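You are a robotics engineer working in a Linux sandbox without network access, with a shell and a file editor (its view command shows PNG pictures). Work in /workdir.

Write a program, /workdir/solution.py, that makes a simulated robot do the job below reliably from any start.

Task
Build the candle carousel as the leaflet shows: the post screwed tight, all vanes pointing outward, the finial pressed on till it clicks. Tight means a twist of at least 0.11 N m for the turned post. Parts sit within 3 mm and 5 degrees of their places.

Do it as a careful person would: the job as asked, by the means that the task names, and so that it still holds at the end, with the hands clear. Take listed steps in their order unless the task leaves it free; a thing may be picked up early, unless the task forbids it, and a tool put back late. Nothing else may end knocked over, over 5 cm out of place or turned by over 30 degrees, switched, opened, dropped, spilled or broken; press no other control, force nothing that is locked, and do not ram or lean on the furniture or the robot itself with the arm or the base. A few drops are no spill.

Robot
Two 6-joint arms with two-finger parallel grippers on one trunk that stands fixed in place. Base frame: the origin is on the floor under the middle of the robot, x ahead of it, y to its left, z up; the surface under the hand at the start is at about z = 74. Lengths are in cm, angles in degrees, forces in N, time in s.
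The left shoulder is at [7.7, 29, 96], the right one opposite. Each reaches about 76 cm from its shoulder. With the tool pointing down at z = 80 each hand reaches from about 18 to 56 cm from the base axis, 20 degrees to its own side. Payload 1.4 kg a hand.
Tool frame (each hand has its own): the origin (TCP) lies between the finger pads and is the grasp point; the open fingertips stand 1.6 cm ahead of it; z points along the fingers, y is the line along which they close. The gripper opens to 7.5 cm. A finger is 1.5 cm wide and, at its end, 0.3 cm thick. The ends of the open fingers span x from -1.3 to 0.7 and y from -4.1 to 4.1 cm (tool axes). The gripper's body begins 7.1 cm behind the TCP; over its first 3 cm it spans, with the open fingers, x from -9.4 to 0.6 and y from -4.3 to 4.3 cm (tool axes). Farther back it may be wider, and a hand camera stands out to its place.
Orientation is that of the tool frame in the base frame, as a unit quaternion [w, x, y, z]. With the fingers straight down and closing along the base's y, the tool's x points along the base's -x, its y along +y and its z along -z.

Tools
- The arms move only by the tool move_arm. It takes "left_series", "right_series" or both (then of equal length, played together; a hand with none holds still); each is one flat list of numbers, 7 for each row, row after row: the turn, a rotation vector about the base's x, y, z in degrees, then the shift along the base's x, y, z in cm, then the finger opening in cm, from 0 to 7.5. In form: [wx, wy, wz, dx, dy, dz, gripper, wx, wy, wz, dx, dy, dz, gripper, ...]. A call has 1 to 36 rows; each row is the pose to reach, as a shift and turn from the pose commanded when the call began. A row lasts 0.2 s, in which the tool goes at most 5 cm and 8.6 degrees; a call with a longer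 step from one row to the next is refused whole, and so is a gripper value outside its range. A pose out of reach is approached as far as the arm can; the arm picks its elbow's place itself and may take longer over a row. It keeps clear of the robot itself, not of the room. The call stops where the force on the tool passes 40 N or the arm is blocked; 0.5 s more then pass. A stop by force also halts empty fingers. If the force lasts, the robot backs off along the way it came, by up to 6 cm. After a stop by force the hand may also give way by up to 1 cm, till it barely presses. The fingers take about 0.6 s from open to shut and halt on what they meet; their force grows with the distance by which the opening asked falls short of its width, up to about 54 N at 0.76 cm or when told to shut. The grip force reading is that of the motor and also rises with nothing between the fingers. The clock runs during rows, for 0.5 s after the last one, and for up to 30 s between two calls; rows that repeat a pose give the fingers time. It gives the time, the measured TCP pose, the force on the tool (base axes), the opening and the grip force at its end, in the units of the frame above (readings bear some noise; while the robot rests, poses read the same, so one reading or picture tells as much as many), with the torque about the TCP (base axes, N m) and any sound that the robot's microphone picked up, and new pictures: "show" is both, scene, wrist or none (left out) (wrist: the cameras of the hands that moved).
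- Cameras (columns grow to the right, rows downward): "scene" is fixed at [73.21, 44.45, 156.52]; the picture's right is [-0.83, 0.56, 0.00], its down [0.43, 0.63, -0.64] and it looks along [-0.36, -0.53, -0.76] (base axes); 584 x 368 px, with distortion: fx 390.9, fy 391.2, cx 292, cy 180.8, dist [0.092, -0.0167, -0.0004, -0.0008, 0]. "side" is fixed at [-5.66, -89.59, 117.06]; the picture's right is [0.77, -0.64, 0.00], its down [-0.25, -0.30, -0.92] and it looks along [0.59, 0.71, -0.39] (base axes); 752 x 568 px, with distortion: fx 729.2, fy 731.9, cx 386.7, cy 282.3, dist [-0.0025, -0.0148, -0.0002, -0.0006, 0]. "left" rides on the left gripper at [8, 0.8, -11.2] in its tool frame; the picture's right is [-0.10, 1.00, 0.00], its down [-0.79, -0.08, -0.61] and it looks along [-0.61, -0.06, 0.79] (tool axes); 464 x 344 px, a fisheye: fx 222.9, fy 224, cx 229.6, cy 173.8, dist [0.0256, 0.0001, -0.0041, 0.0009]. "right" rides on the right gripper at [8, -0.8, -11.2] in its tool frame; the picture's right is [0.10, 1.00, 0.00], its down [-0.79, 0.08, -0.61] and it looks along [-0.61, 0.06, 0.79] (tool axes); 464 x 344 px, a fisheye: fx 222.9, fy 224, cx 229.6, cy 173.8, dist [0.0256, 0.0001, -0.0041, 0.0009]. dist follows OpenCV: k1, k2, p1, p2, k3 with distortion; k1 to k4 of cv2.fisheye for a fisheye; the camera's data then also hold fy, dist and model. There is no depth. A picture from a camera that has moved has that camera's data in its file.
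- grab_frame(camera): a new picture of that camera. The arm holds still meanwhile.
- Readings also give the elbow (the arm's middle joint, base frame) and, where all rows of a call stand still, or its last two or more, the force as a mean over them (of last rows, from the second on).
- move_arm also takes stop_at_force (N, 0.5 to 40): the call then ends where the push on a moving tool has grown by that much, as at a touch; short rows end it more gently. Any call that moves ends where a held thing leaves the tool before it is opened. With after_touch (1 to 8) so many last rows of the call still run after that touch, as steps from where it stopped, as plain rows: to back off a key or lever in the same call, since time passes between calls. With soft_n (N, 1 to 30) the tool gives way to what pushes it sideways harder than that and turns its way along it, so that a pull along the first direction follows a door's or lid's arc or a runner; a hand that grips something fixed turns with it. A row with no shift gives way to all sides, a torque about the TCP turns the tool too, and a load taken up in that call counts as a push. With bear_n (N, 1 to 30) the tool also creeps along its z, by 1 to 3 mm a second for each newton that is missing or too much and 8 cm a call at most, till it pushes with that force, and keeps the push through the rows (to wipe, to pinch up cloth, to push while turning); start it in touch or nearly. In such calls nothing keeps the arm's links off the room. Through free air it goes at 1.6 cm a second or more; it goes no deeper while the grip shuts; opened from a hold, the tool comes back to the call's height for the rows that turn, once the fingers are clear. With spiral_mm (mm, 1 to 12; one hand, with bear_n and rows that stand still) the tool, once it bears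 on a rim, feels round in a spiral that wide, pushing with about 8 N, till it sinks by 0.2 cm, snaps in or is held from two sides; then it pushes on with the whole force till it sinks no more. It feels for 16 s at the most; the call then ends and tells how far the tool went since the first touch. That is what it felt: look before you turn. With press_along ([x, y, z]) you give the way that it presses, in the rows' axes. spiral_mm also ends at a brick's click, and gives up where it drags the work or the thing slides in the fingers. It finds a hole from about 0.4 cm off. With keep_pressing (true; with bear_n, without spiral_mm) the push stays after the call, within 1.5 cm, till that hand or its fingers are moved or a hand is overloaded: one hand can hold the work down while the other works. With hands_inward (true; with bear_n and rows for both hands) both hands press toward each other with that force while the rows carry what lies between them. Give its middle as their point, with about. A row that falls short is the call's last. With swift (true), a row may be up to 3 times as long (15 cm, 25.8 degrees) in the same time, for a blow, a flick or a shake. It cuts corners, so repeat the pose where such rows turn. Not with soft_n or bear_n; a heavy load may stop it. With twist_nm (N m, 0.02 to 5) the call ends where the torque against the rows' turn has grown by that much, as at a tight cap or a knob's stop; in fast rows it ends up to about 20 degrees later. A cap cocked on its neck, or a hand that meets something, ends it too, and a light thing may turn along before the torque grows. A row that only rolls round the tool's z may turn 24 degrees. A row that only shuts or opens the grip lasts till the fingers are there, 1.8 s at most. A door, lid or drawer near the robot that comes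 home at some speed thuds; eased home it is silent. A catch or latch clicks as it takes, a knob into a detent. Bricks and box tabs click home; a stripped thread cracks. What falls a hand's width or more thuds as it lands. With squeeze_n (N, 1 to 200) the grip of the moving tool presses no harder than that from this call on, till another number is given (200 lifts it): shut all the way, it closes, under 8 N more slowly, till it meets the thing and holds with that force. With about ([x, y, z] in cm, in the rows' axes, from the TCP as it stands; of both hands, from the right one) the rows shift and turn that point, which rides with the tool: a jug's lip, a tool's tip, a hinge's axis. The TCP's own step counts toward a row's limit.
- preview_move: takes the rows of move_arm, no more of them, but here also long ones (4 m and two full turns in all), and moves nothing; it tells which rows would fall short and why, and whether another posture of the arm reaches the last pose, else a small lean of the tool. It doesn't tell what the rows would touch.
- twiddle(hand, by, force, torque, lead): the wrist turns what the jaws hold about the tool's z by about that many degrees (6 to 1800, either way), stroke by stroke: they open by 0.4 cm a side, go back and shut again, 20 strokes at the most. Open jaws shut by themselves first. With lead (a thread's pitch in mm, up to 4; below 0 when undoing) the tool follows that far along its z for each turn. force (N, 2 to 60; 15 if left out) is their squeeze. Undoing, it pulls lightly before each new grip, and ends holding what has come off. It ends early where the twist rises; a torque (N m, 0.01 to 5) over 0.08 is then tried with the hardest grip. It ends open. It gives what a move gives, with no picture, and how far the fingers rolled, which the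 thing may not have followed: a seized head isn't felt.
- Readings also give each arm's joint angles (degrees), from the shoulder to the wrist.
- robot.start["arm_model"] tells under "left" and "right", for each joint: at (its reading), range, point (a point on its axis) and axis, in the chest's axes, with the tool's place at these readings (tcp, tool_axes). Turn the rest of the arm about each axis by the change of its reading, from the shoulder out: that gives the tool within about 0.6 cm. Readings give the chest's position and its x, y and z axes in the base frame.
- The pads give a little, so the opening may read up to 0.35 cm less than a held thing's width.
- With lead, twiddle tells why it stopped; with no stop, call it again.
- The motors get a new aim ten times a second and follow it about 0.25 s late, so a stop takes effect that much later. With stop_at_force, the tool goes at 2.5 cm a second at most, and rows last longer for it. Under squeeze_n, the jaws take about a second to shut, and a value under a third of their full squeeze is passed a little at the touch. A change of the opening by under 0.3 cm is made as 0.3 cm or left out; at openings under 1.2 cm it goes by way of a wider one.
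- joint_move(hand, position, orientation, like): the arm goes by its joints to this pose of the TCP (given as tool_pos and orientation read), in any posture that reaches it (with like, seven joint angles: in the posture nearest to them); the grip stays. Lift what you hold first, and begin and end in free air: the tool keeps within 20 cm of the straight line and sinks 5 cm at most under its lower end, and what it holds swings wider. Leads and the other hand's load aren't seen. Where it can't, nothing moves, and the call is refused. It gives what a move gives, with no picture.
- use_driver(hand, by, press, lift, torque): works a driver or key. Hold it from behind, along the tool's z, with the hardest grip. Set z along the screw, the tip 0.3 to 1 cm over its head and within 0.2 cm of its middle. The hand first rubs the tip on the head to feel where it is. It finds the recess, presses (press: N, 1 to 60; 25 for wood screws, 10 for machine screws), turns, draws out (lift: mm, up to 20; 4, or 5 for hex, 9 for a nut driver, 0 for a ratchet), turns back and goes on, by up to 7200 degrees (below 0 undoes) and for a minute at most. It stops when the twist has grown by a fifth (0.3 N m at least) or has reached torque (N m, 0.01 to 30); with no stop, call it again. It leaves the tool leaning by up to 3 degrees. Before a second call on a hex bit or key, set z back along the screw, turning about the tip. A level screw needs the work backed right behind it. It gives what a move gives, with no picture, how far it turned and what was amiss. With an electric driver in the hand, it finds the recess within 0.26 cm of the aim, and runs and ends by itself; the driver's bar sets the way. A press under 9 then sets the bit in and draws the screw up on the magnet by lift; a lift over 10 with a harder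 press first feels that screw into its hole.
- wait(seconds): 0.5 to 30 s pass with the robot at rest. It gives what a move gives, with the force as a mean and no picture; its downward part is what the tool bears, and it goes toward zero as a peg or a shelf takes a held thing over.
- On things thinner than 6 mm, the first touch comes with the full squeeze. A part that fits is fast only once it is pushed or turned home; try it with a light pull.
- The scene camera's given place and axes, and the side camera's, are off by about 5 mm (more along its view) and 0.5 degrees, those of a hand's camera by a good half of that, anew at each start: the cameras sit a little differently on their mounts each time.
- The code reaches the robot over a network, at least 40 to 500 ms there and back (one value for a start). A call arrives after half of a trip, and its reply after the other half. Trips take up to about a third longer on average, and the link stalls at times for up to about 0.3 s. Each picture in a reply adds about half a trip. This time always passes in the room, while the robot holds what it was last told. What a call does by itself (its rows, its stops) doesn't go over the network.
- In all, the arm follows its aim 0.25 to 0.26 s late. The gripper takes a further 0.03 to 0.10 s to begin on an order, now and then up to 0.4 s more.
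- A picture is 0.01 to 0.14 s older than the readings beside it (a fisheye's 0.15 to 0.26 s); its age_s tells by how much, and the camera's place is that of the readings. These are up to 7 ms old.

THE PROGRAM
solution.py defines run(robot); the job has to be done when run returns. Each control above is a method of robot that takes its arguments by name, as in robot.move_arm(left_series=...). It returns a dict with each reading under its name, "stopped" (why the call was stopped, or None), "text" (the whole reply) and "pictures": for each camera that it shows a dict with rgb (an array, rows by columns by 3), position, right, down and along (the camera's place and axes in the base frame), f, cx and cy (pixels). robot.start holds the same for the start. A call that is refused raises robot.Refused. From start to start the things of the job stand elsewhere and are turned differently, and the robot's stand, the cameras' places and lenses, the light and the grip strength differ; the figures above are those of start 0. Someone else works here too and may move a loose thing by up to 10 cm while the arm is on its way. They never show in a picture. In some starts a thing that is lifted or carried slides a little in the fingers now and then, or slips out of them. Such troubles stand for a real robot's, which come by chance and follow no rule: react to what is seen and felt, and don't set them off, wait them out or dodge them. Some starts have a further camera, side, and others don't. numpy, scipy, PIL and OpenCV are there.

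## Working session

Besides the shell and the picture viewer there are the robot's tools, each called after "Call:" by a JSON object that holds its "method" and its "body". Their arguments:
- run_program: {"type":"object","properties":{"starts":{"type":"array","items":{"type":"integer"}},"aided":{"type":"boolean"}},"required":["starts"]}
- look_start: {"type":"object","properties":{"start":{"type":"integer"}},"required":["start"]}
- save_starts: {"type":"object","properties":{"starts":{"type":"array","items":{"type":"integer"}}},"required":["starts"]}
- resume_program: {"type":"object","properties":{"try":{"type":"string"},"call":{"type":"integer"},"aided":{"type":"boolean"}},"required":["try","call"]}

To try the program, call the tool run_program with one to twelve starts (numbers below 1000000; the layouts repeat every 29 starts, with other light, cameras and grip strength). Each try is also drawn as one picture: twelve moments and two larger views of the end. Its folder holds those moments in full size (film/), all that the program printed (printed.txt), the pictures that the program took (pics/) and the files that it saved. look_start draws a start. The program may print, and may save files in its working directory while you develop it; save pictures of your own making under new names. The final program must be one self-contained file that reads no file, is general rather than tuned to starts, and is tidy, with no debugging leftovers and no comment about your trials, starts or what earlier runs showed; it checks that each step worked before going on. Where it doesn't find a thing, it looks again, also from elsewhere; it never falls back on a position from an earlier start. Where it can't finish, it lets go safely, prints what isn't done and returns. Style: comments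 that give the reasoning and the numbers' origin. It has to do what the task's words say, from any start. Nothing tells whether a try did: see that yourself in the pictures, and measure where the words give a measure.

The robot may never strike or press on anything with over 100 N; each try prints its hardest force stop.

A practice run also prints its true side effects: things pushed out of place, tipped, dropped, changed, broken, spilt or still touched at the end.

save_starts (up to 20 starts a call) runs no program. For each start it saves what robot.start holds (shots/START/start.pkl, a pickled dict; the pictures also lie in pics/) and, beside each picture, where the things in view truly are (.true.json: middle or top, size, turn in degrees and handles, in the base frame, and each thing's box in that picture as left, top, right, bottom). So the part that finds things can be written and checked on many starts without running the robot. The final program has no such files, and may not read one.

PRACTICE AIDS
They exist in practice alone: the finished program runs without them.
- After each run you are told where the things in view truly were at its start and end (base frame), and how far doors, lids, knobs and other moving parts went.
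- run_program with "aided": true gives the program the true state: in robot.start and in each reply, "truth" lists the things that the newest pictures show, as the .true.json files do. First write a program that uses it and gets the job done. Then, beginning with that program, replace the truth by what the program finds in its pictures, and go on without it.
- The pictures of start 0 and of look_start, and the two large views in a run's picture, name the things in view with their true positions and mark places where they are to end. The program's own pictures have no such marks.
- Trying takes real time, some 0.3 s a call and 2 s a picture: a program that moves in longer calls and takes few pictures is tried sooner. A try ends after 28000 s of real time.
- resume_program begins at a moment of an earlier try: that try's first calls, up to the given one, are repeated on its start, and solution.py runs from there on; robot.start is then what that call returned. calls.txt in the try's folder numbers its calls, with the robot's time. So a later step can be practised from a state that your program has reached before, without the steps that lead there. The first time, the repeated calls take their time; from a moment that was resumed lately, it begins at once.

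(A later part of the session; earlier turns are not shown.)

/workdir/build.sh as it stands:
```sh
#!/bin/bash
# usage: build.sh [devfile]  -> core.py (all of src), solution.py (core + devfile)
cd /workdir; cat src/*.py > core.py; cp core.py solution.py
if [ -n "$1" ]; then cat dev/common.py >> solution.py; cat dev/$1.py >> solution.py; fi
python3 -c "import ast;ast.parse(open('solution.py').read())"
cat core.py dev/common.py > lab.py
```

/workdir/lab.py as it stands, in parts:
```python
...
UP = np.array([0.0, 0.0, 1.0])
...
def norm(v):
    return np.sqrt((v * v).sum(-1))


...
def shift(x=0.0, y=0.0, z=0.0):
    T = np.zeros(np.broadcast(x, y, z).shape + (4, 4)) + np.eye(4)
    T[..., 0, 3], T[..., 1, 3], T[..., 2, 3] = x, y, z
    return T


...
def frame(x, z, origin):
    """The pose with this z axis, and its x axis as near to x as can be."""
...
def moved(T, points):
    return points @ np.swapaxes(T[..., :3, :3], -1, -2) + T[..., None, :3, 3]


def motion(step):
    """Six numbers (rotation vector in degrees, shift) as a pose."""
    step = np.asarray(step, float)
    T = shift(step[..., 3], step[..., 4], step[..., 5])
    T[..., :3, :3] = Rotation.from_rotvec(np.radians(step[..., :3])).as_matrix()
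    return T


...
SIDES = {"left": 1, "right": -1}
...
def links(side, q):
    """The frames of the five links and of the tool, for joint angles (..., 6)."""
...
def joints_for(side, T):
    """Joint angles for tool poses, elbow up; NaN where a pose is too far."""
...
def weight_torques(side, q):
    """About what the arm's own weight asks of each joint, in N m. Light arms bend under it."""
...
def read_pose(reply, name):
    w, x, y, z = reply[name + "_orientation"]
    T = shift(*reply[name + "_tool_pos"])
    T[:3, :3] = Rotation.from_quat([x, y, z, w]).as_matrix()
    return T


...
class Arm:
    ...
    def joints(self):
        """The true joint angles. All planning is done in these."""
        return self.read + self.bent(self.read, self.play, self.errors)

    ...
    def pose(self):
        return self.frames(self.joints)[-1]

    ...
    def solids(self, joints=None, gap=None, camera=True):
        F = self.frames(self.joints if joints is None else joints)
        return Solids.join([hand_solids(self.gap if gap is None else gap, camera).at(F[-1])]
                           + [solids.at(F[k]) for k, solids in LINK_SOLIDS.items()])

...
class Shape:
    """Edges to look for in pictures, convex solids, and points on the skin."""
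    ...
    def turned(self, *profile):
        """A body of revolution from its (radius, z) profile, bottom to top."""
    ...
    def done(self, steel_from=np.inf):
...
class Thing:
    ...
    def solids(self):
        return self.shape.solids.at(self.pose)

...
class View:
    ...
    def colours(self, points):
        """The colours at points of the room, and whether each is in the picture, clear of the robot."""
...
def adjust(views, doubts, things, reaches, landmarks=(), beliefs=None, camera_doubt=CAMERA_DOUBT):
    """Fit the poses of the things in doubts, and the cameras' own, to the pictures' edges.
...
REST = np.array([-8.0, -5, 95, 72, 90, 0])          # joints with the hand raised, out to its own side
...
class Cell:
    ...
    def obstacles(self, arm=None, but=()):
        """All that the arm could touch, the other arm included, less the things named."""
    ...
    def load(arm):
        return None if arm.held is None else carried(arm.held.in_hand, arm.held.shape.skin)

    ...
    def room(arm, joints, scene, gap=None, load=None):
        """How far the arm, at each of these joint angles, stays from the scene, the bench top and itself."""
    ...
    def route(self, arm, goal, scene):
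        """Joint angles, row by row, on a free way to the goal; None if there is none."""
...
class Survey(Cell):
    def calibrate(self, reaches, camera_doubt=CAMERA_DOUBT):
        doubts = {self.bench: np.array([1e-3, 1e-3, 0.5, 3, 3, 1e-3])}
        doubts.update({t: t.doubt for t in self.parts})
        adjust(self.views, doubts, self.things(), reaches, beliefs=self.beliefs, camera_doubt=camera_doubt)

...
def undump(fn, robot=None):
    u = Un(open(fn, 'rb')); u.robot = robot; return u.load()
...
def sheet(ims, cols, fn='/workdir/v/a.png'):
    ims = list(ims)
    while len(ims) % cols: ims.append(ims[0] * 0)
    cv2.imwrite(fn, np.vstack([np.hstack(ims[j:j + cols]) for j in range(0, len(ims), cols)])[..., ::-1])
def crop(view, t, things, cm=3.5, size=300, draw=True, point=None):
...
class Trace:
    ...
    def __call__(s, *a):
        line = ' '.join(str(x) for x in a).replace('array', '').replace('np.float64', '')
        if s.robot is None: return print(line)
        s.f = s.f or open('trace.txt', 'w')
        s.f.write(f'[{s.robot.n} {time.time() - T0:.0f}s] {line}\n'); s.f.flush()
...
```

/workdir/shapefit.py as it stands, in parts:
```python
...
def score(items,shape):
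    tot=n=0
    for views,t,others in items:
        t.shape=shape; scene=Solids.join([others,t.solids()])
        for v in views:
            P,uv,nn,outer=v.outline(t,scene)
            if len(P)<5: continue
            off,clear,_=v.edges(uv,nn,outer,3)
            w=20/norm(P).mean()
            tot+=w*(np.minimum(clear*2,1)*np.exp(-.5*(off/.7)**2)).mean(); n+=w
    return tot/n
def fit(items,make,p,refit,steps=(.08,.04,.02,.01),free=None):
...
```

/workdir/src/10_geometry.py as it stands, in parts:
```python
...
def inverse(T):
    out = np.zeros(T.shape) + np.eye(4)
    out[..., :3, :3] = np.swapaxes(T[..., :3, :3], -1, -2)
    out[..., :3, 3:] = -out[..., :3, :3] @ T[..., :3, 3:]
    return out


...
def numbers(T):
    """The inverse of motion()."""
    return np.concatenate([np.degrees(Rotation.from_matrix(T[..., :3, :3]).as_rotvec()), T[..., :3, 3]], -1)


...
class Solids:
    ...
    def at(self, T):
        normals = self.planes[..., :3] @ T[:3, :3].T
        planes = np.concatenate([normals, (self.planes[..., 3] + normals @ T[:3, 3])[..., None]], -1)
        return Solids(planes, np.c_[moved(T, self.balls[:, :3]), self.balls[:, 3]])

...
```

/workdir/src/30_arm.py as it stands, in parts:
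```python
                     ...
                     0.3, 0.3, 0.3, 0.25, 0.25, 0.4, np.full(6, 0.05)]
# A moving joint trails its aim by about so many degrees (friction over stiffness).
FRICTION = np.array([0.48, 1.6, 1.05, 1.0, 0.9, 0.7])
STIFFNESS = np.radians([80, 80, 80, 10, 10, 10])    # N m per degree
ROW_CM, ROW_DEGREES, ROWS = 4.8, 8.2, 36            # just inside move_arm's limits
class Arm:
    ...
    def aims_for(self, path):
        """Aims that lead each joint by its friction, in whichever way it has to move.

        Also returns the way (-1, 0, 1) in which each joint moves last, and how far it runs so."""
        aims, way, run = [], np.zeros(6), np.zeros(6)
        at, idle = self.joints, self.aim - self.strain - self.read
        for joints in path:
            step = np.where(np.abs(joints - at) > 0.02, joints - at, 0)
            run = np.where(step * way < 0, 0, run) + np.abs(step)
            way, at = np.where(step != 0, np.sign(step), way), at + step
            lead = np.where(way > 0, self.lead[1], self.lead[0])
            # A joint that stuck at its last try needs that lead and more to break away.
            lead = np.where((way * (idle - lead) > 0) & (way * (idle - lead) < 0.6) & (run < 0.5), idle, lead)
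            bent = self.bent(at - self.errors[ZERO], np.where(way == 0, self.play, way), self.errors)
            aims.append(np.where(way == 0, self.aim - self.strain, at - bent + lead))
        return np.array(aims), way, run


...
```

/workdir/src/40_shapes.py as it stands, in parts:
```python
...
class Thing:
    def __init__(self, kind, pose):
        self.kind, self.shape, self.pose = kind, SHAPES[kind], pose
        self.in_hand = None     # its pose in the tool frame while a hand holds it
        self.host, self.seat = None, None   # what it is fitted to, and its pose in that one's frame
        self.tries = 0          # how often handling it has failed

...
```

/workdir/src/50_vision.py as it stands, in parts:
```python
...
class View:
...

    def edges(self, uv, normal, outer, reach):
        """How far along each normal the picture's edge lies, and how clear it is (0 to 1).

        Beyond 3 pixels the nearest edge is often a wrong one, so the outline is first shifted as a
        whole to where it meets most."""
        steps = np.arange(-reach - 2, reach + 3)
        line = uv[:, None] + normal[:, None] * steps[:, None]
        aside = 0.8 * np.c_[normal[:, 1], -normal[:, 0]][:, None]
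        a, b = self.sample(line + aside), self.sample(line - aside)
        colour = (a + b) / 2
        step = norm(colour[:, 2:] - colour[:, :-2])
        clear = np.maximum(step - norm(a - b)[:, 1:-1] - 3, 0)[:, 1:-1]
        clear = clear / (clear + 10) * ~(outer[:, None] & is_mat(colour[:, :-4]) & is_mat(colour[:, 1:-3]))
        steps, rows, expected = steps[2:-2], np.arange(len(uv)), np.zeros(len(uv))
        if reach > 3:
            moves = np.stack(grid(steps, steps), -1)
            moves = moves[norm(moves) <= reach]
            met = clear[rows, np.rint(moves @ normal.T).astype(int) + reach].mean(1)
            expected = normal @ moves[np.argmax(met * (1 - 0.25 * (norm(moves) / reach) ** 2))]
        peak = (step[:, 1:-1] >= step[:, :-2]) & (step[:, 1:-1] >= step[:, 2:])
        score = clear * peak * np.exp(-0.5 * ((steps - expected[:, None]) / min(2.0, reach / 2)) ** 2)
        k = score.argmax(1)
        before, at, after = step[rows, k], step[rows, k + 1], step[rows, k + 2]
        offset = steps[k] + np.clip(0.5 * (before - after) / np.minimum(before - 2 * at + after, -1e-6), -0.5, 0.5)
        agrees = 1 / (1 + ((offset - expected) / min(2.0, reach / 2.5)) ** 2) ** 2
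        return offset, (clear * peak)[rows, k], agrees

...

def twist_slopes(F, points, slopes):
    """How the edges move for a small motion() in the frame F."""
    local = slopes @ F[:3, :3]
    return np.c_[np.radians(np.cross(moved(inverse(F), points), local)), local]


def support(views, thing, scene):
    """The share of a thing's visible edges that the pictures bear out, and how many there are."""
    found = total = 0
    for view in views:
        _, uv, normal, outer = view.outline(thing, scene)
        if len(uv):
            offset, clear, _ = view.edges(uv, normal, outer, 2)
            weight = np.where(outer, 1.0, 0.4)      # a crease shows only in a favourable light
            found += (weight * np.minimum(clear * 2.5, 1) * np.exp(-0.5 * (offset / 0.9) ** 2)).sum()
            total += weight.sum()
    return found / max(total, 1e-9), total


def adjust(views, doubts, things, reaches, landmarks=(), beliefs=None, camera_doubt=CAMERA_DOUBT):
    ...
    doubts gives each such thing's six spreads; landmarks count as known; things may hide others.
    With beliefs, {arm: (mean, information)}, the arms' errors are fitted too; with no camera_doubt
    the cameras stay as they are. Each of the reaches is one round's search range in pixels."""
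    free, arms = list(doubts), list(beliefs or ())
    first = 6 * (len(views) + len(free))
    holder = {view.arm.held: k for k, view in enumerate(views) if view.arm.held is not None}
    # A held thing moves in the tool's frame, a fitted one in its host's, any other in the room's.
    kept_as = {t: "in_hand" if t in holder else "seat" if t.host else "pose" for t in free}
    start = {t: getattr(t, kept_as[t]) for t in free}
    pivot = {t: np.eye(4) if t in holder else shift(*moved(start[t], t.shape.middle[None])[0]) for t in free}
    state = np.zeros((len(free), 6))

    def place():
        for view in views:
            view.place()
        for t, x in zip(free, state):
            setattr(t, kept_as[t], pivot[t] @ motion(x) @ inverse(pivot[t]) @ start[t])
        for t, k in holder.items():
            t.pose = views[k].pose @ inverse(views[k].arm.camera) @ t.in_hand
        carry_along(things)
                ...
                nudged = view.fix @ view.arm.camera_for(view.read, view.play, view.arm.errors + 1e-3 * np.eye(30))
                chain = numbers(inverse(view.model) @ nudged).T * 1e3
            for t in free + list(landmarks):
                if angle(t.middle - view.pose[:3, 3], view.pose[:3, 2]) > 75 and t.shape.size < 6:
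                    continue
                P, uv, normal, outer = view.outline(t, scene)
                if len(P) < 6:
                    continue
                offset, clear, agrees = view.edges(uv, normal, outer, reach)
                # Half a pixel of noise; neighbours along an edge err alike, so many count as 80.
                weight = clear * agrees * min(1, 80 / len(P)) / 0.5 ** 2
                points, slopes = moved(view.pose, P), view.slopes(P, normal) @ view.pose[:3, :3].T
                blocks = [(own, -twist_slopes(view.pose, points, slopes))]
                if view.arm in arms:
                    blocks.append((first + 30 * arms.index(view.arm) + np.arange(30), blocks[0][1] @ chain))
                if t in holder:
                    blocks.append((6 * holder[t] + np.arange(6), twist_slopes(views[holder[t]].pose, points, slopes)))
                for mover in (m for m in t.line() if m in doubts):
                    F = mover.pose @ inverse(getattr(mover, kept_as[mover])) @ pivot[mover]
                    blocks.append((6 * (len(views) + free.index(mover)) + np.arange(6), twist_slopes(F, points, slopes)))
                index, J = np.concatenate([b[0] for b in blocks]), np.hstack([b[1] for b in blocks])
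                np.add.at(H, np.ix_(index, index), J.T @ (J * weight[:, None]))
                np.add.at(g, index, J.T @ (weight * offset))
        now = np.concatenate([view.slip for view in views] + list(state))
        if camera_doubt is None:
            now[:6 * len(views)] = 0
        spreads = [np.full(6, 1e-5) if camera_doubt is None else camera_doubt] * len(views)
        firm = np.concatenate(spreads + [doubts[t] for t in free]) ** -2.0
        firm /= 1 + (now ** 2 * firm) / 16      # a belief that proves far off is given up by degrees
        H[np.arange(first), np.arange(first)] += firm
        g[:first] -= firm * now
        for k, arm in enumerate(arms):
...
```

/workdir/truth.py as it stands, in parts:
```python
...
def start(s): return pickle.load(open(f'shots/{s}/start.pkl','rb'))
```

View /workdir/start0/pics/000_scene.png

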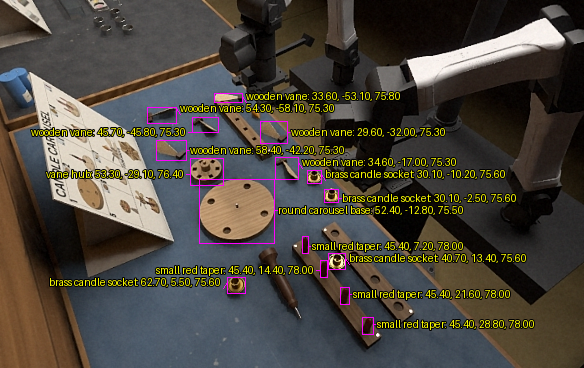

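View /workdir/runs/022_start0/shots.png

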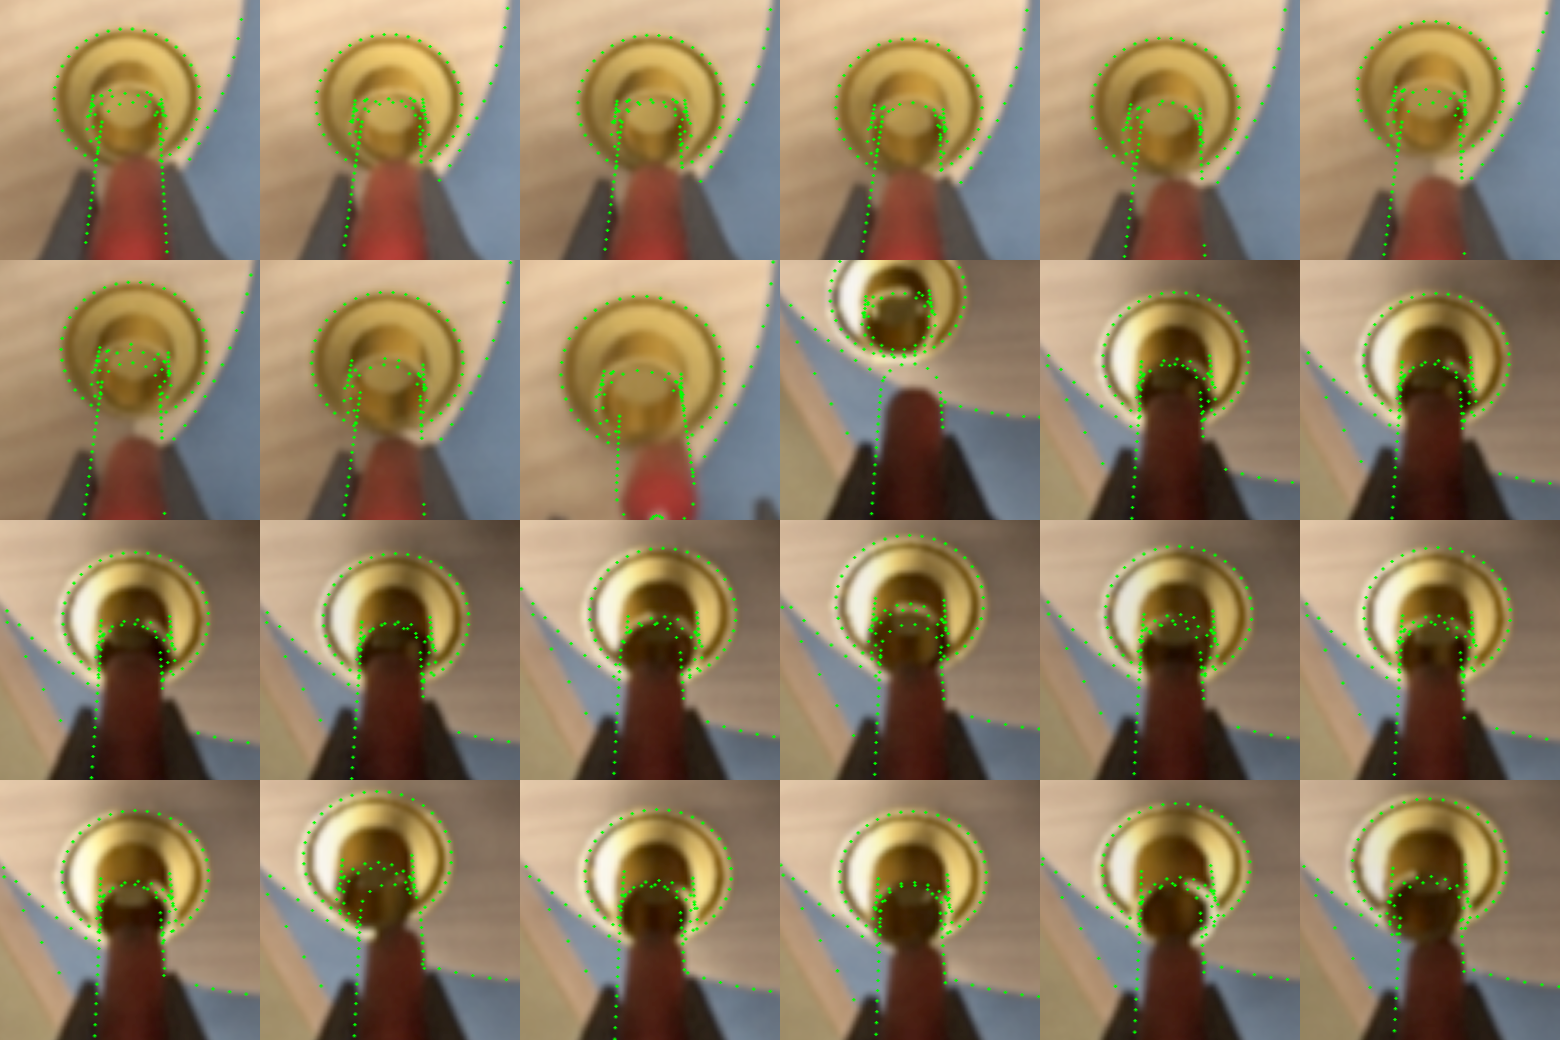

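```bash
cd /workdir && cat > t20.py <<'E'
from lab import *
ims=[]
for name in ('tap0','tap1','tap2','got'):
    c=undump(f'runs/022_start0/{name}.pkl')
    for v in c.views:
        ims.append(cv2.resize((255*(v.image/255.)**.7).astype(np.uint8),None,fx=1.3,fy=1.3,interpolation=cv2.INTER_CUBIC))
print(len(ims))
sheet(ims,3)
E
OMP_NUM_THREADS=1 python3 t20.py
```

```text
6
```

View /workdir/v/a.png

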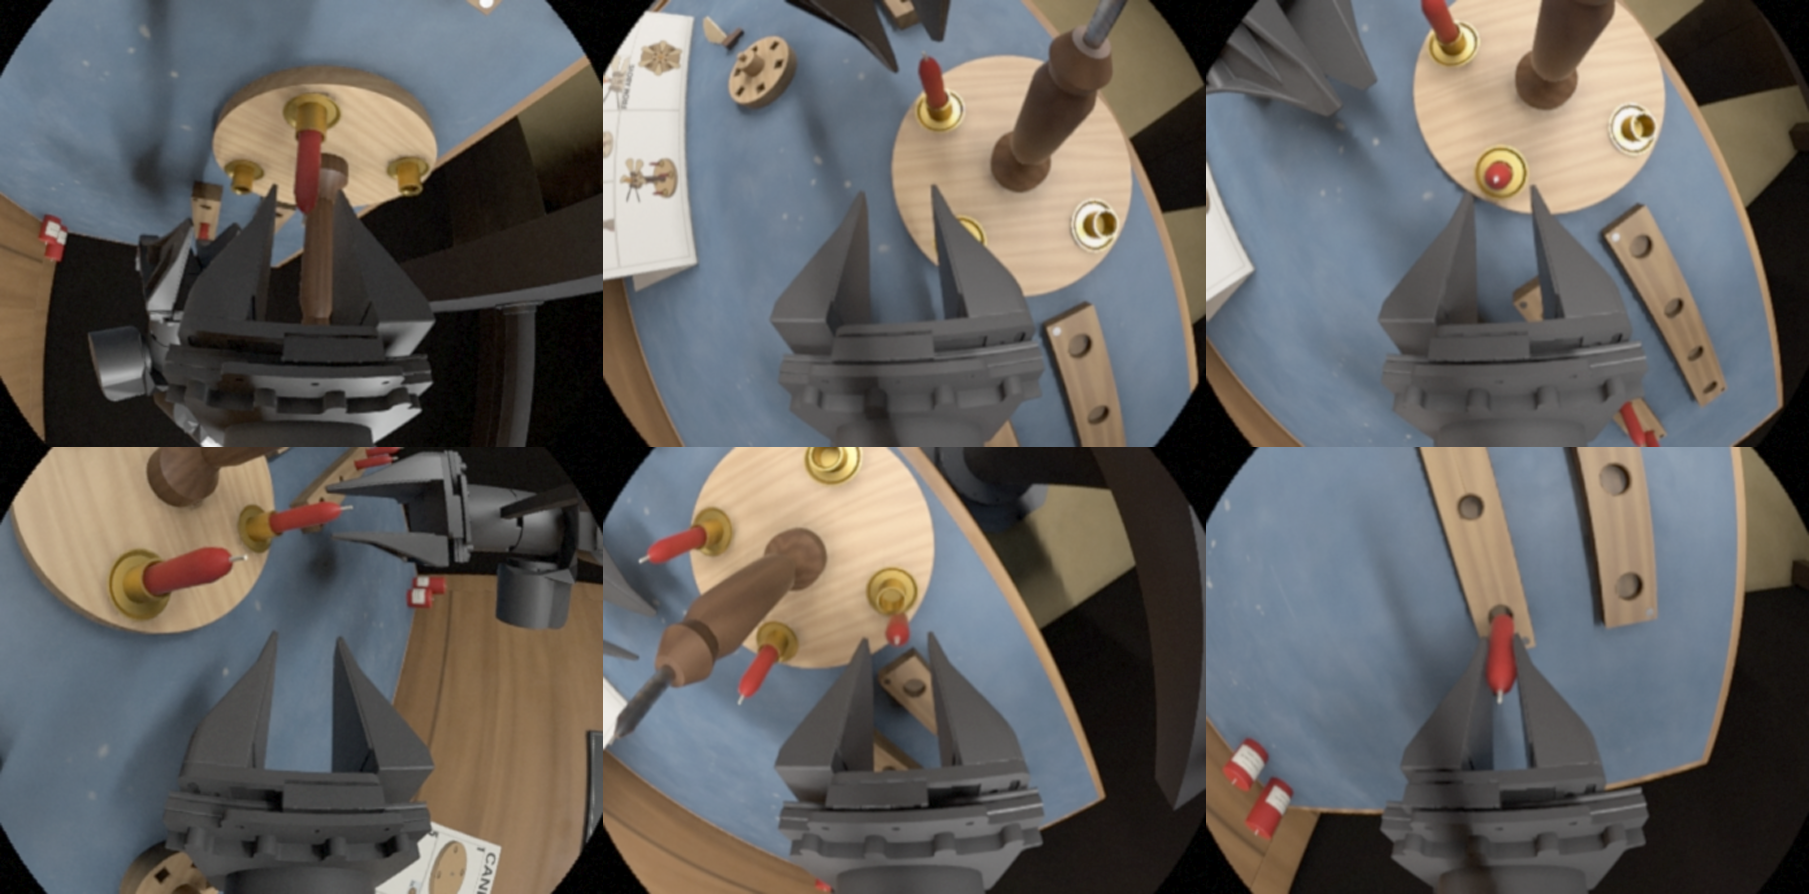

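```bash
cd /workdir && cat > t21.py <<'E'
from lab import *
c=undump('runs/022_start0/failed.pkl')
aim=None
for n,k,kw,r in c.log:
    if 513<=n<=541 and k=='move_arm':
        name='left' if 'left_series' in kw else 'right'
        rows=np.array(kw[name+'_series']).reshape(-1,7)
        q=joints_for(SIDES[name],read_pose(r,name))
        print(n,name,len(rows),rows[-1][:6],'q',q,'p',np.array(r[name+'_tool_pos']),r[name+'_ft_force'])
a=c.arms[0]; print(a.lead, c.arms[1].lead)
# watcher
c=undump('runs/022_start0/failed.pkl')
arm=c.arms[0]; o=c.arms[1]
print(o.joints, c.room(o,o.joints[None],c.obstacles(o)))
print(c.route(o,REST,c.obstacles(o)) is not None)
E
OMP_NUM_THREADS=1 python3 t21.py
```

```text
514 left 4 [-1.89 -3.11 -2.41  0.59 -0.33 -0.04] q [29.66 59.32 59.54 63.25 63.01 89.31] p [42.26 -3.85 82.69] [-9.0, 3.6, 1.2]
515 left 4 [-0.03 -0.05 -0.12 -0.01  0.01  0.  ] q [29.65 59.47 59.26 63.46 63.01 89.01] p [42.27 -3.84 82.69] [-6.5, 1.6, 1.1]
516 left 4 [-0.29 -0.45 -1.11 -0.08  0.05  0.  ] q [29.66 59.37 59.39 63.26 63.06 87.95] p [42.23 -3.81 82.71] [-1.5, -0.3, 1.6]
519 left 6 [ 1.54  2.45  2.09 -0.96 -0.28 -1.68] q [29.75 59.37 59.89 62.92 62.28 89.58] p [42.1  -4.03 82.65] [8.2, -2.2, 8.5]
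522 left 3 [-1.82 -3.56 -1.88  0.42 -0.56  3.48] q [30.38 59.13 60.02 62.5  63.42 89.5 ] p [41.96 -4.27 82.56] [8.2, -4.4, -1.2]
525 left 4 [-0.21 -0.72 -0.62  0.06  0.02  0.32] q [30.38 59.08 60.01 62.5  63.57 88.82] p [41.95 -4.22 82.57] [8.3, -5.1, -2.4]
526 left 4 [ 0.06  0.1  -0.27 -0.07  0.04 -0.2 ] q [30.4  59.05 60.04 62.5  63.67 88.58] p [41.93 -4.2  82.57] [6.6, -3.1, -2.3]
527 left 4 [-0.19 -0.33 -0.    0.07 -0.04  0.31] q [30.37 59.01 60.14 62.31 63.58 88.26] p [41.94 -4.2  82.57] [10.4, -5.3, -2.2]
530 left 4 [ 1.78  2.97  2.45 -0.51  0.3  -0.15] q [30.47 58.89 60.36 62.58 63.75 90.17] p [41.88 -4.22 82.55] [13.2, -6.1, -2.9]
531 left 4 [-0.1  -0.92 -1.47 -0.03  0.13  0.05] q [30.36 58.76 60.44 62.61 63.95 89.81] p [41.92 -4.09 82.58] [12.8, -6.2, -3.3]
532 left 4 [-0.24 -0.4   0.    0.08 -0.05  0.38] q [30.41 58.88 60.15 63.11 63.96 89.52] p [41.82 -4.07 82.61] [4.9, -2.3, -3.9]
535 left 4 [ 0.35  0.25 -0.   -0.05  0.08 -0.35] q [30.43 58.67 60.46 63.08 64.13 89.37] p [41.74 -4.   82.62] [8.2, -3.9, -1.9]
536 left 4 [ 0.51  0.75  2.5   0.23 -0.13  0.2 ] q [30.43 58.61 60.54 62.94 64.11 91.03] p [41.87 -4.08 82.63] [12.1, -6.7, -3.1]
537 left 4 [-1.67 -2.83 -2.18  0.56 -0.33 -0.05] q [30.44 58.41 60.62 62.07 64.38 90.01] p [42.1  -4.16 82.7 ] [10.3, -5.3, -1.6]
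540 left 5 [-1.8   5.18  0.98 -0.67  0.59 -3.27] q [29.8  58.99 61.43 60.92 62.44 89.26] p [42.12 -4.05 82.27] [-0.4, -1.4, 3.3]
[[-0.58 -1.67 -1.26 -1.17 -1.17 -0.68]
 [ 0.21  1.61  0.98  1.01  0.89  0.64]] [[-0.4  -1.43 -1.14 -1.   -0.87 -0.77]
 [ 0.28  1.41  0.93  0.97  0.84  0.69]]
[-8.45 -6.1  94.01 72.39 89.76 -0.38] [3.]
True
```

```bash
cd /workdir && cat > t22.py <<'E'
from lab import *
rows=[]
def chain(log,aims,n0=0):
    T={n:links(SIDES[n],aims[n])[-1] for n in SIDES}; last={n:None for n in SIDES}
    for n,k,kw,r in log:
        if n<=n0: continue
        if k=='joint_move': T[kw['hand']]=shift(*kw['position']); w,x,y,z=kw['orientation']; T[kw['hand']][:3,:3]=Rotation.from_quat([x,y,z,w]).as_matrix()
        if k!='move_arm': continue
        name='left' if 'left_series' in kw else 'right'; s=SIDES[name]
        R=np.array(kw[name+'_series']).reshape(-1,7)
        Ts=motion(np.c_[R[:,:3],0*R[:,:3]])@T[name]; Ts[:,:3,3]=T[name][:3,3]+R[:,3:6]
        T[name]=Ts[-1]; q=joints_for(s,read_pose(r,name))
        if r['stopped']: T[name]=read_pose(r,name)
        A=joints_for(s,Ts)
        if last[name] is not None and len(A)>5:
            way=np.sign(A[-2]-A[-4]); mv=q-last[name]
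            tq=weight_torques(s,q)
            for j in range(6):
                if abs(A[-2,j]-A[-5,j])>.5 and mv[j]*way[j]>1: rows.append((s,j,way[j],tq[j],A[-1,j]-q[j],q[j]))
        last[name]=q
import pickle
for st in (0,1):
    c=undump(f'runs/014_start{st}/'+('post' if st==0 else 'failed')+'.pkl')
    s0=pickle.load(open(f'shots/{st}/start.pkl','rb'))
    chain(c.log,{n:joints_for(SIDES[n],read_pose(s0,n)) for n in SIDES})
    if st==0:
        for a,b in (('019_start0/q200','020_start0/sock3'),('022_start0/sock4','022_start0/failed')):
            c0=undump('runs/'+a+'.pkl'); c=undump('runs/'+b+'.pkl'); chain(c.log,{x.name:x.aim for x in c0.arms},c0.calls)
    D=np.array(rows); rows=[]
    for s in (1,-1):
      for j in range(6):
        out=''
        for w in (-1,1):
            d=D[(D[:,0]==s)&(D[:,1]==j)&(D[:,2]==w)]
            if len(d)<5: continue
            A=np.c_[np.ones(len(d)),d[:,3]] if j in (1,2,3,4) else np.ones((len(d),1)); p=np.linalg.lstsq(A,d[:,4],rcond=None)[0]
            out+=f' way{w} n{len(d)} mean {d[:,4].mean():.2f} sd {d[:,4].std():.2f} fit {p} res {np.std(d[:,4]-A@p):.2f} tq {d[:,3].min():.1f}..{d[:,3].max():.1f} |'
        print(st,s,j+1,out)
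E
OMP_NUM_THREADS=1 python3 t22.py
```

```text
0 1 1  way-1 n11 mean -0.40 sd 0.27 fit [-0.4] res 0.27 tq 0.0..0.0 | way1 n11 mean 0.46 sd 0.13 fit [0.46] res 0.13 tq 0.0..0.0 |
0 1 2  way-1 n15 mean -1.66 sd 0.42 fit [-0.78 -0.1 ] res 0.32 tq 4.1..12.0 | way1 n25 mean 1.55 sd 0.31 fit [0.33 0.12] res 0.23 tq 7.2..12.0 |
0 1 3  way-1 n17 mean -1.28 sd 0.39 fit [-1.08 -0.04] res 0.39 tq 2.9..5.5 | way1 n18 mean 0.93 sd 0.27 fit [-0.45  0.31] res 0.22 tq 2.9..5.1 |
0 1 4  way-1 n28 mean -1.21 sd 0.51 fit [-1.27  0.3 ] res 0.50 tq -0.1..0.8 | way1 n18 mean 1.05 sd 0.29 fit [ 1.1  -0.29] res 0.28 tq -0.5..0.6 |
0 1 5  way-1 n11 mean -1.19 sd 0.20 fit [-1.21  0.14] res 0.20 tq -0.3..0.3 | way1 n13 mean 1.13 sd 0.25 fit [ 1.07 -0.46] res 0.24 tq -0.3..0.1 |
0 1 6  way-1 n13 mean -0.69 sd 0.36 fit [-0.69] res 0.36 tq 0.0..0.0 | way1 n14 mean 0.74 sd 0.26 fit [0.74] res 0.26 tq 0.0..0.0 |
0 -1 1  way-1 n16 mean -0.54 sd 0.15 fit [-0.54] res 0.15 tq 0.0..0.0 | way1 n9 mean 0.36 sd 0.11 fit [0.36] res 0.11 tq 0.0..0.0 |
0 -1 2  way-1 n23 mean -1.81 sd 0.50 fit [-0.44 -0.18] res 0.25 tq 2.6..11.3 | way1 n30 mean 1.26 sd 0.20 fit [0.63 0.07] res 0.18 tq 6.2..11.6 |
0 -1 3  way-1 n24 mean -0.95 sd 0.37 fit [-0.17 -0.17] res 0.37 tq 3.9..5.2 | way1 n20 mean 0.91 sd 0.27 fit [0.54 0.08] res 0.27 tq 3.5..5.2 |
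0 -1 4  way-1 n25 mean -1.12 sd 0.34 fit [-1.07 -0.42] res 0.32 tq -0.3..0.9 | way1 n24 mean 0.87 sd 0.24 fit [0.86 0.08] res 0.24 tq -0.3..0.7 |
0 -1 5  way-1 n7 mean -1.06 sd 0.18 fit [-1.06 -0.01] res 0.18 tq 0.0..0.3 | way1 n12 mean 0.86 sd 0.15 fit [ 0.87 -0.41] res 0.15 tq -0.1..0.2 |
0 -1 6  way-1 n18 mean -0.82 sd 0.25 fit [-0.82] res 0.25 tq 0.0..0.0 | way1 n11 mean 0.64 sd 0.31 fit [0.64] res 0.31 tq 0.0..0.0 |
1 1 1  way-1 n5 mean -0.51 sd 0.07 fit [-0.51] res 0.07 tq 0.0..0.0 | way1 n9 mean 2.18 sd 4.53 fit [2.18] res 4.53 tq 0.0..0.0 |
1 1 2  way-1 n11 mean -3.88 sd 6.59 fit [ 5.14 -1.02] res 6.07 tq 3.5..11.5 | way1 n17 mean 1.52 sd 0.28 fit [0.05 0.14] res 0.14 tq 7.5..13.0 |
1 1 3  way-1 n12 mean -1.56 sd 0.54 fit [ 0.26 -0.39] res 0.49 tq 3.6..5.4 | way1 n11 mean 4.56 sd 12.36 fit [-42.41  10.42] res 11.05 tq 3.4..5.3 |
1 1 4  way-1 n15 mean -2.41 sd 4.34 fit [-1.51 -2.69] res 4.21 tq -0.1..0.9 | way1 n15 mean 1.48 sd 0.27 fit [1.48 0.02] res 0.27 tq -0.6..0.9 |
1 1 5  way-1 n7 mean -3.39 sd 6.03 fit [-5.74 19.25] res 5.59 tq -0.0..0.3 | way1 n6 mean 0.89 sd 0.10 fit [0.89 0.3 ] res 0.10 tq -0.1..0.2 |
1 1 6  way-1 n10 mean -3.68 sd 8.77 fit [-3.68] res 8.77 tq 0.0..0.0 | way1 n7 mean 0.87 sd 0.21 fit [0.87] res 0.21 tq 0.0..0.0 |
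1 -1 1  way-1 n8 mean -0.62 sd 0.14 fit [-0.62] res 0.14 tq 0.0..0.0 | way1 n8 mean 0.53 sd 0.09 fit [0.53] res 0.09 tq 0.0..0.0 |
1 -1 2  way-1 n10 mean -1.65 sd 0.40 fit [-0.75 -0.13] res 0.15 tq 2.6..11.3 | way1 n10 mean 1.36 sd 0.14 fit [0.33 0.11] res 0.06 tq 7.2..11.4 |
1 -1 3  way-1 n8 mean -1.13 sd 0.19 fit [ 0.18 -0.28] res 0.15 tq 3.7..5.2 | way1 n11 mean 0.93 sd 0.22 fit [-0.1   0.23] res 0.19 tq 3.5..5.2 |
1 -1 4  way-1 n10 mean -1.39 sd 0.20 fit [-1.33 -0.24] res 0.17 tq -0.6..1.1 | way1 n8 mean 1.33 sd 0.18 fit [1.33 0.05] res 0.18 tq -0.6..0.4 |
1 -1 5  way-1 n5 mean -0.95 sd 0.12 fit [-0.76 -0.96] res 0.09 tq 0.1..0.3 | way1 n7 mean 0.98 sd 0.10 fit [ 0.98 -0.07] res 0.10 tq -0.1..0.2 |
1 -1 6  way-1 n7 mean -0.88 sd 0.18 fit [-0.88] res 0.18 tq 0.0..0.0 | way1 n7 mean 0.95 sd 0.12 fit [0.95] res 0.12 tq 0.0..0.0 |
```

```bash
cd /workdir && python3 - <<'E'
import re
def sub(fn,a,b,n=1):
    s=open(fn).read(); assert a in s,(fn,a); open(fn,'w').write(s.replace(a,b,n))
f='src/30_arm.py'
sub(f,'''# A moving joint trails its aim by about so many degrees (friction over stiffness).
FRICTION = np.array([0.48, 1.6, 1.05, 1.0, 0.9, 0.7])
''','''# A moving joint trails its aim by about so many degrees, and by more for each N m that it bears.
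FRICTION, LOAD_FRICTION = np.array([0.48, 0.5, 0.52, 1.05, 0.95, 0.75]), np.array([0, 0.115, 0.115, 0, 0, 0])
''')
sub(f,'''        for joints in path:
            step =''','''        for joints, torques in zip(path, np.abs(weight_torques(self.side, path))):
            step =''')
sub(f,'''            lead = np.where(way > 0, self.lead[1], self.lead[0])
            # A joint that stuck at its last try needs that lead and more to break away.
            lead = np.where((way * (idle - lead) > 0) & (way * (idle - lead) < 0.6) & (run < 0.5), idle, lead)
''','''            lead = np.where(way > 0, self.lead[1], self.lead[0]) + way * LOAD_FRICTION * torques
            # A joint that stuck at its last try needs that lead and more to break away.
            lead = np.where((way * (idle - lead) > 0) & (way * (idle - lead) < 1) & (run < 1), idle, lead)
''')
f='src/50_vision.py'
sub(f,'''    def edges(self, uv, normal, outer, reach):''','''    def edges(self, uv, normal, outer, reach, red=False):''')
sub(f,'''        steps, rows, expected =''','''        if red:     # nothing else is red, so a taper's outline can be told from all edges near it
            inside, outside = redness(colour[:, :-4]), redness(colour[:, 4:])
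            clear = np.maximum(clear, 0.5) * np.clip((inside - np.maximum(outside, 0.2) - 0.04) / 0.08, 0, 1) * outer[:, None]
            step = np.maximum(redness(colour[:, :-2]) - redness(colour[:, 2:]), 0) * step
        steps, rows, expected =''')
sub(f,'''def twist_slopes(''','''def redness(rgb):
    """About 0.5 on a taper, and 0.2 at most on wood and brass."""
    return (rgb[..., 0] - rgb[..., 1]) / (rgb[..., 0] + rgb[..., 1] + 6)


def twist_slopes(''')
sub(f,'''view.edges(uv, normal, outer, 2)
''','''view.edges(uv, normal, outer, 2, thing.kind == "taper")
''')
sub(f,'''view.edges(uv, normal, outer, reach)
                # Half a pixel of noise; neighbours along an edge err alike, so many count as 80.
                weight = clear * agrees * min(1, 80 / len(P)) / 0.5 ** 2
''','''view.edges(uv, normal, outer, reach, t.kind == "taper")
                # Half a pixel of noise; neighbours along an edge err alike, so many count as few.
                weight = clear * agrees * min(1, (80 if t.shape.size > 8 else 40) / len(P)) / 0.5 ** 2
''')
sub(f,'''                np.add.at(H, np.ix_(index, index), J.T @ (J * weight[:, None]))
                np.add.at(g, index, J.T @ (weight * offset))
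''','''                # Blur and light swell or shrink an outline by some 0.4 pixels, which says nothing of
                # the distance; so that share of the misfit is taken out.
                swell = weight * outer / np.sqrt(weight @ outer + 0.4 ** -2)
                np.add.at(H, np.ix_(index, index), J.T @ (J * weight[:, None]) - np.outer(swell @ J, swell @ J))
                np.add.at(g, index, J.T @ (weight * offset - swell * (swell @ offset)))
''')
sub(f,'''    start = {t: getattr(t, kept_as[t]) for t in free}
''','''    start = {t: getattr(t, kept_as[t]) if t.anchor is None else t.anchor for t in free}
''')
sub(f,'''    state = np.zeros((len(free), 6))
''','''    state = np.reshape([numbers(inverse(pivot[t]) @ getattr(t, kept_as[t]) @ inverse(start[t]) @ pivot[t])
                        for t in free], (-1, 6))
''')
f='src/40_shapes.py'
sub(f,'''        self.tries = 0 ''','''        self.anchor = None      # where a grip, seat or rack should have it; repeated fits can't stray from that
        self.tries = 0 ''')
E
cat >> dev/common.py <<'E'
Thing.anchor = None
E
./build.sh; cat t10.py; ls runs/*/survey.pkl v/*.pkl
```

```text
from lab import *
import truth,glob
def kind_of(n): return 'base' if 'base' in n else 'hub' if 'hub' in n else 'taper' if 'taper' in n else 'socket' if 'socket' in n else 'vane' if 'vane' in n else None
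def compare(c,s):
    th=truth.things(s%29); out=[]; off=None
    tp=[t for t in c.parts if t.kind=='taper']
    off=np.mean([t['centre'] for t in th if 'taper' in t['name']],0)[:2]-c.bench.pose[:2,3]-(19.8,28.8)
    for t in c.parts:
        cand=[o for o in th if kind_of(o['name'])==t.kind]
        txt=f"{t.kind[:3]}{getattr(t,'share',0):.2f}"
        if cand:
            o=min(cand,key=lambda o:norm(np.array(o['centre'][:2])-off-t.middle[:2])); d=norm(np.array(o['centre'][:2])-off-t.middle[:2])
            if d>1.3 or abs(o['tilt']-t.tilt)>5: txt+=f"!d{d:.1f}t{t.tilt:.0f}/{o['tilt']}"
        else: txt+=f"t{t.tilt:.0f}"
        out.append(txt)
    for o in th:
        if not any(t.kind==kind_of(o['name']) and norm(np.array(o['centre'][:2])-off-t.middle[:2])<1.6 for t in c.parts): out.append('MISSING '+o['name']+str(o['centre']))
    return ' '.join(out)
if __name__=='__main__':
  for s in map(int,sys.argv[1:]):
    c=undump(sorted(glob.glob(f'runs/*_start{s}/survey.pkl'))[-1]); t0=time.time(); b=c.bench.pose[:2,3]
    c.parts,rest=find_parts(c.views,c.bench,[],b+(-9,-64),b+(55,64))
    print(s,len(c.parts),'t',round(time.time()-t0),len(rest),compare(c,s),find_parts.rest,flush=True)
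    dump(c,f'v/det{s}.pkl')
runs/010_start0/survey.pkl
runs/011_start0/survey.pkl
runs/012_start0/survey.pkl
runs/012_start1/survey.pkl
runs/013_start0/survey.pkl
runs/013_start1/survey.pkl
runs/013_start3/survey.pkl
runs/013_start4/survey.pkl
runs/013_start5/survey.pkl
runs/013_start8/survey.pkl
runs/014_start0/survey.pkl
runs/014_start1/survey.pkl
v/det0.pkl
v/det1.pkl
v/det3.pkl
v/det4.pkl
v/det5.pkl
v/det8.pkl
```

```bash
cd /workdir && sed -i 's/off,clear,_=v.edges(uv,nn,outer,3)/off,clear,_=v.edges(uv,nn,outer,3,t.kind=="taper")/' shapefit.py && cat > t23.py <<'E'
from lab import *
import copy
from shapefit import fit,score
ims=[]
for s in (0,1,3,4,5,8):
    c=undump(f'v/det{s}.pkl')
    c.calibrate([5,3,2,2])
    B=inverse(c.bench.pose)
    tp=sorted([t for t in c.parts if t.kind=='taper'],key=lambda t:t.pose[1,3])
    print(s,'bench',numbers(c.bench.pose),[ (np.round((B@t.pose)[:3,3],2),round(t.tilt,1)) for t in tp])
    for t in c.parts:
        if t.kind in('vane','socket') and t.tilt<20 and t.pose[2,3]>74.2: print('   ',t.kind,numbers(B@t.pose))
E
OMP_NUM_THREADS=1 python3 t23.py 2>&1 | sed 's/array//g; s/np.float64//g'
```

```text
0 bench [  0.    -0.    -0.06  25.88 -10.91  74.  ] [(([19.81, 17.94,  0.72]), (0.4)), (([19.81, 25.19,  0.75]), (0.5)), (([19.81, 32.43,  0.79]), (0.6)), (([19.8 , 39.63,  0.8 ]), (0.5))]
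1 bench [ 0.   -0.   -0.06 21.12 -1.01 74.  ] [(([19.82, 17.96,  0.69]), (0.3)), (([19.79, 25.17,  0.69]), (0.1)), (([19.82, 32.4 ,  0.69]), (0.2)), (([19.82, 39.61,  0.68]), (0.4))]
    vane [ -0.71   1.78  -0.15  10.83 -20.99   2.23]
3 bench [ 0.   -0.    1.56 30.5   0.08 74.  ] [(([19.82, 17.95,  0.67]), (0.5)), (([19.82, 25.17,  0.69]), (0.3)), (([19.8, 32.4,  0.7]), (0.1)), (([19.79, 39.62,  0.69]), (0.1))]
    vane [ -1.45   1.82   0.1   10.86 -41.79   2.16]
4 bench [-0.   -0.    0.21 30.29  4.27 74.  ] [(([19.8 , 17.96,  0.71]), (0.5)), (([19.8 , 25.17,  0.77]), (0.5)), (([19.8 , 32.38,  0.79]), (0.3)), (([19.82, 39.61,  0.79]), (0.5))]
    vane [ -0.99   1.82  -0.14  10.82 -15.77   2.24]
5 bench [ -0.    -0.     0.68  30.77 -10.59  74.  ] [(([19.83, 17.94,  0.71]), (0.5)), (([19.82, 25.17,  0.72]), (0.2)), (([19.81, 32.39,  0.7 ]), (0.1)), (([19.82, 39.61,  0.69]), (0.6))]
    vane [ -2.19   1.65   0.11  10.85 -26.23   2.2 ]
    vane [ -2.56   1.55   0.19  10.86 -21.02   2.19]
8 bench [-0.   -0.    0.23 31.24  4.22 74.  ] [(([19.85, 17.99,  0.71]), (0.7)), (([19.84, 25.16,  0.71]), (0.7)), (([19.82, 32.4 ,  0.75]), (0.2)), (([19.82, 39.6 ,  0.73]), (0.5))]
```

```bash
cd /workdir && cat > t24.py <<'E'
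from lab import *
import copy
from shapefit import fit,score
items=[]
for s in (0,1,3,8):
    c=undump(f'v/det{s}.pkl')
    c.calibrate([3,2])
    for t in [t for t in c.parts if t.kind=='taper'][:3]:
        vs=[v for v in c.views if v.colours(moved(t.pose,t.shape.marks))[1].all()]
        vs=sorted(vs,key=lambda v:norm(v.pose[:3,3]-t.middle))[:3]
        t.pose=frame(t.pose[:3,0],UP,np.r_[t.pose[:2,3],74.6])
        items.append((vs,t,c.bench.solids()))
make=lambda p:Shape().turned((0,0),(p[0],0),(p[0],2.2),(p[1],p[2]),(p[3],p[4]),(.12,p[5]),(0,p[5])).done()
def refit(v,t): adjust(v,{t:np.array([.5,.5,1e-3,.1,.1,1e-3])},[t],[3,2],camera_doubt=None)
fit(items,make,[.68,.68,5.7,.5,6.25,6.75],refit,steps=(.06,.03,.015))
sheet([crop(v,t,[t],cm=4.5,size=330) for vs,t,_ in items[::2] for v in vs[:3]],6)
E
OMP_NUM_THREADS=1 python3 t24.py 2>&1
```

```text
0.06 0.88 [0.68 0.68 5.52 0.5  6.37 6.69]
0.03 0.888 [0.65 0.68 5.52 0.47 6.4  6.69]
0.015 0.895 [0.67 0.67 5.54 0.47 6.38 6.71]
```

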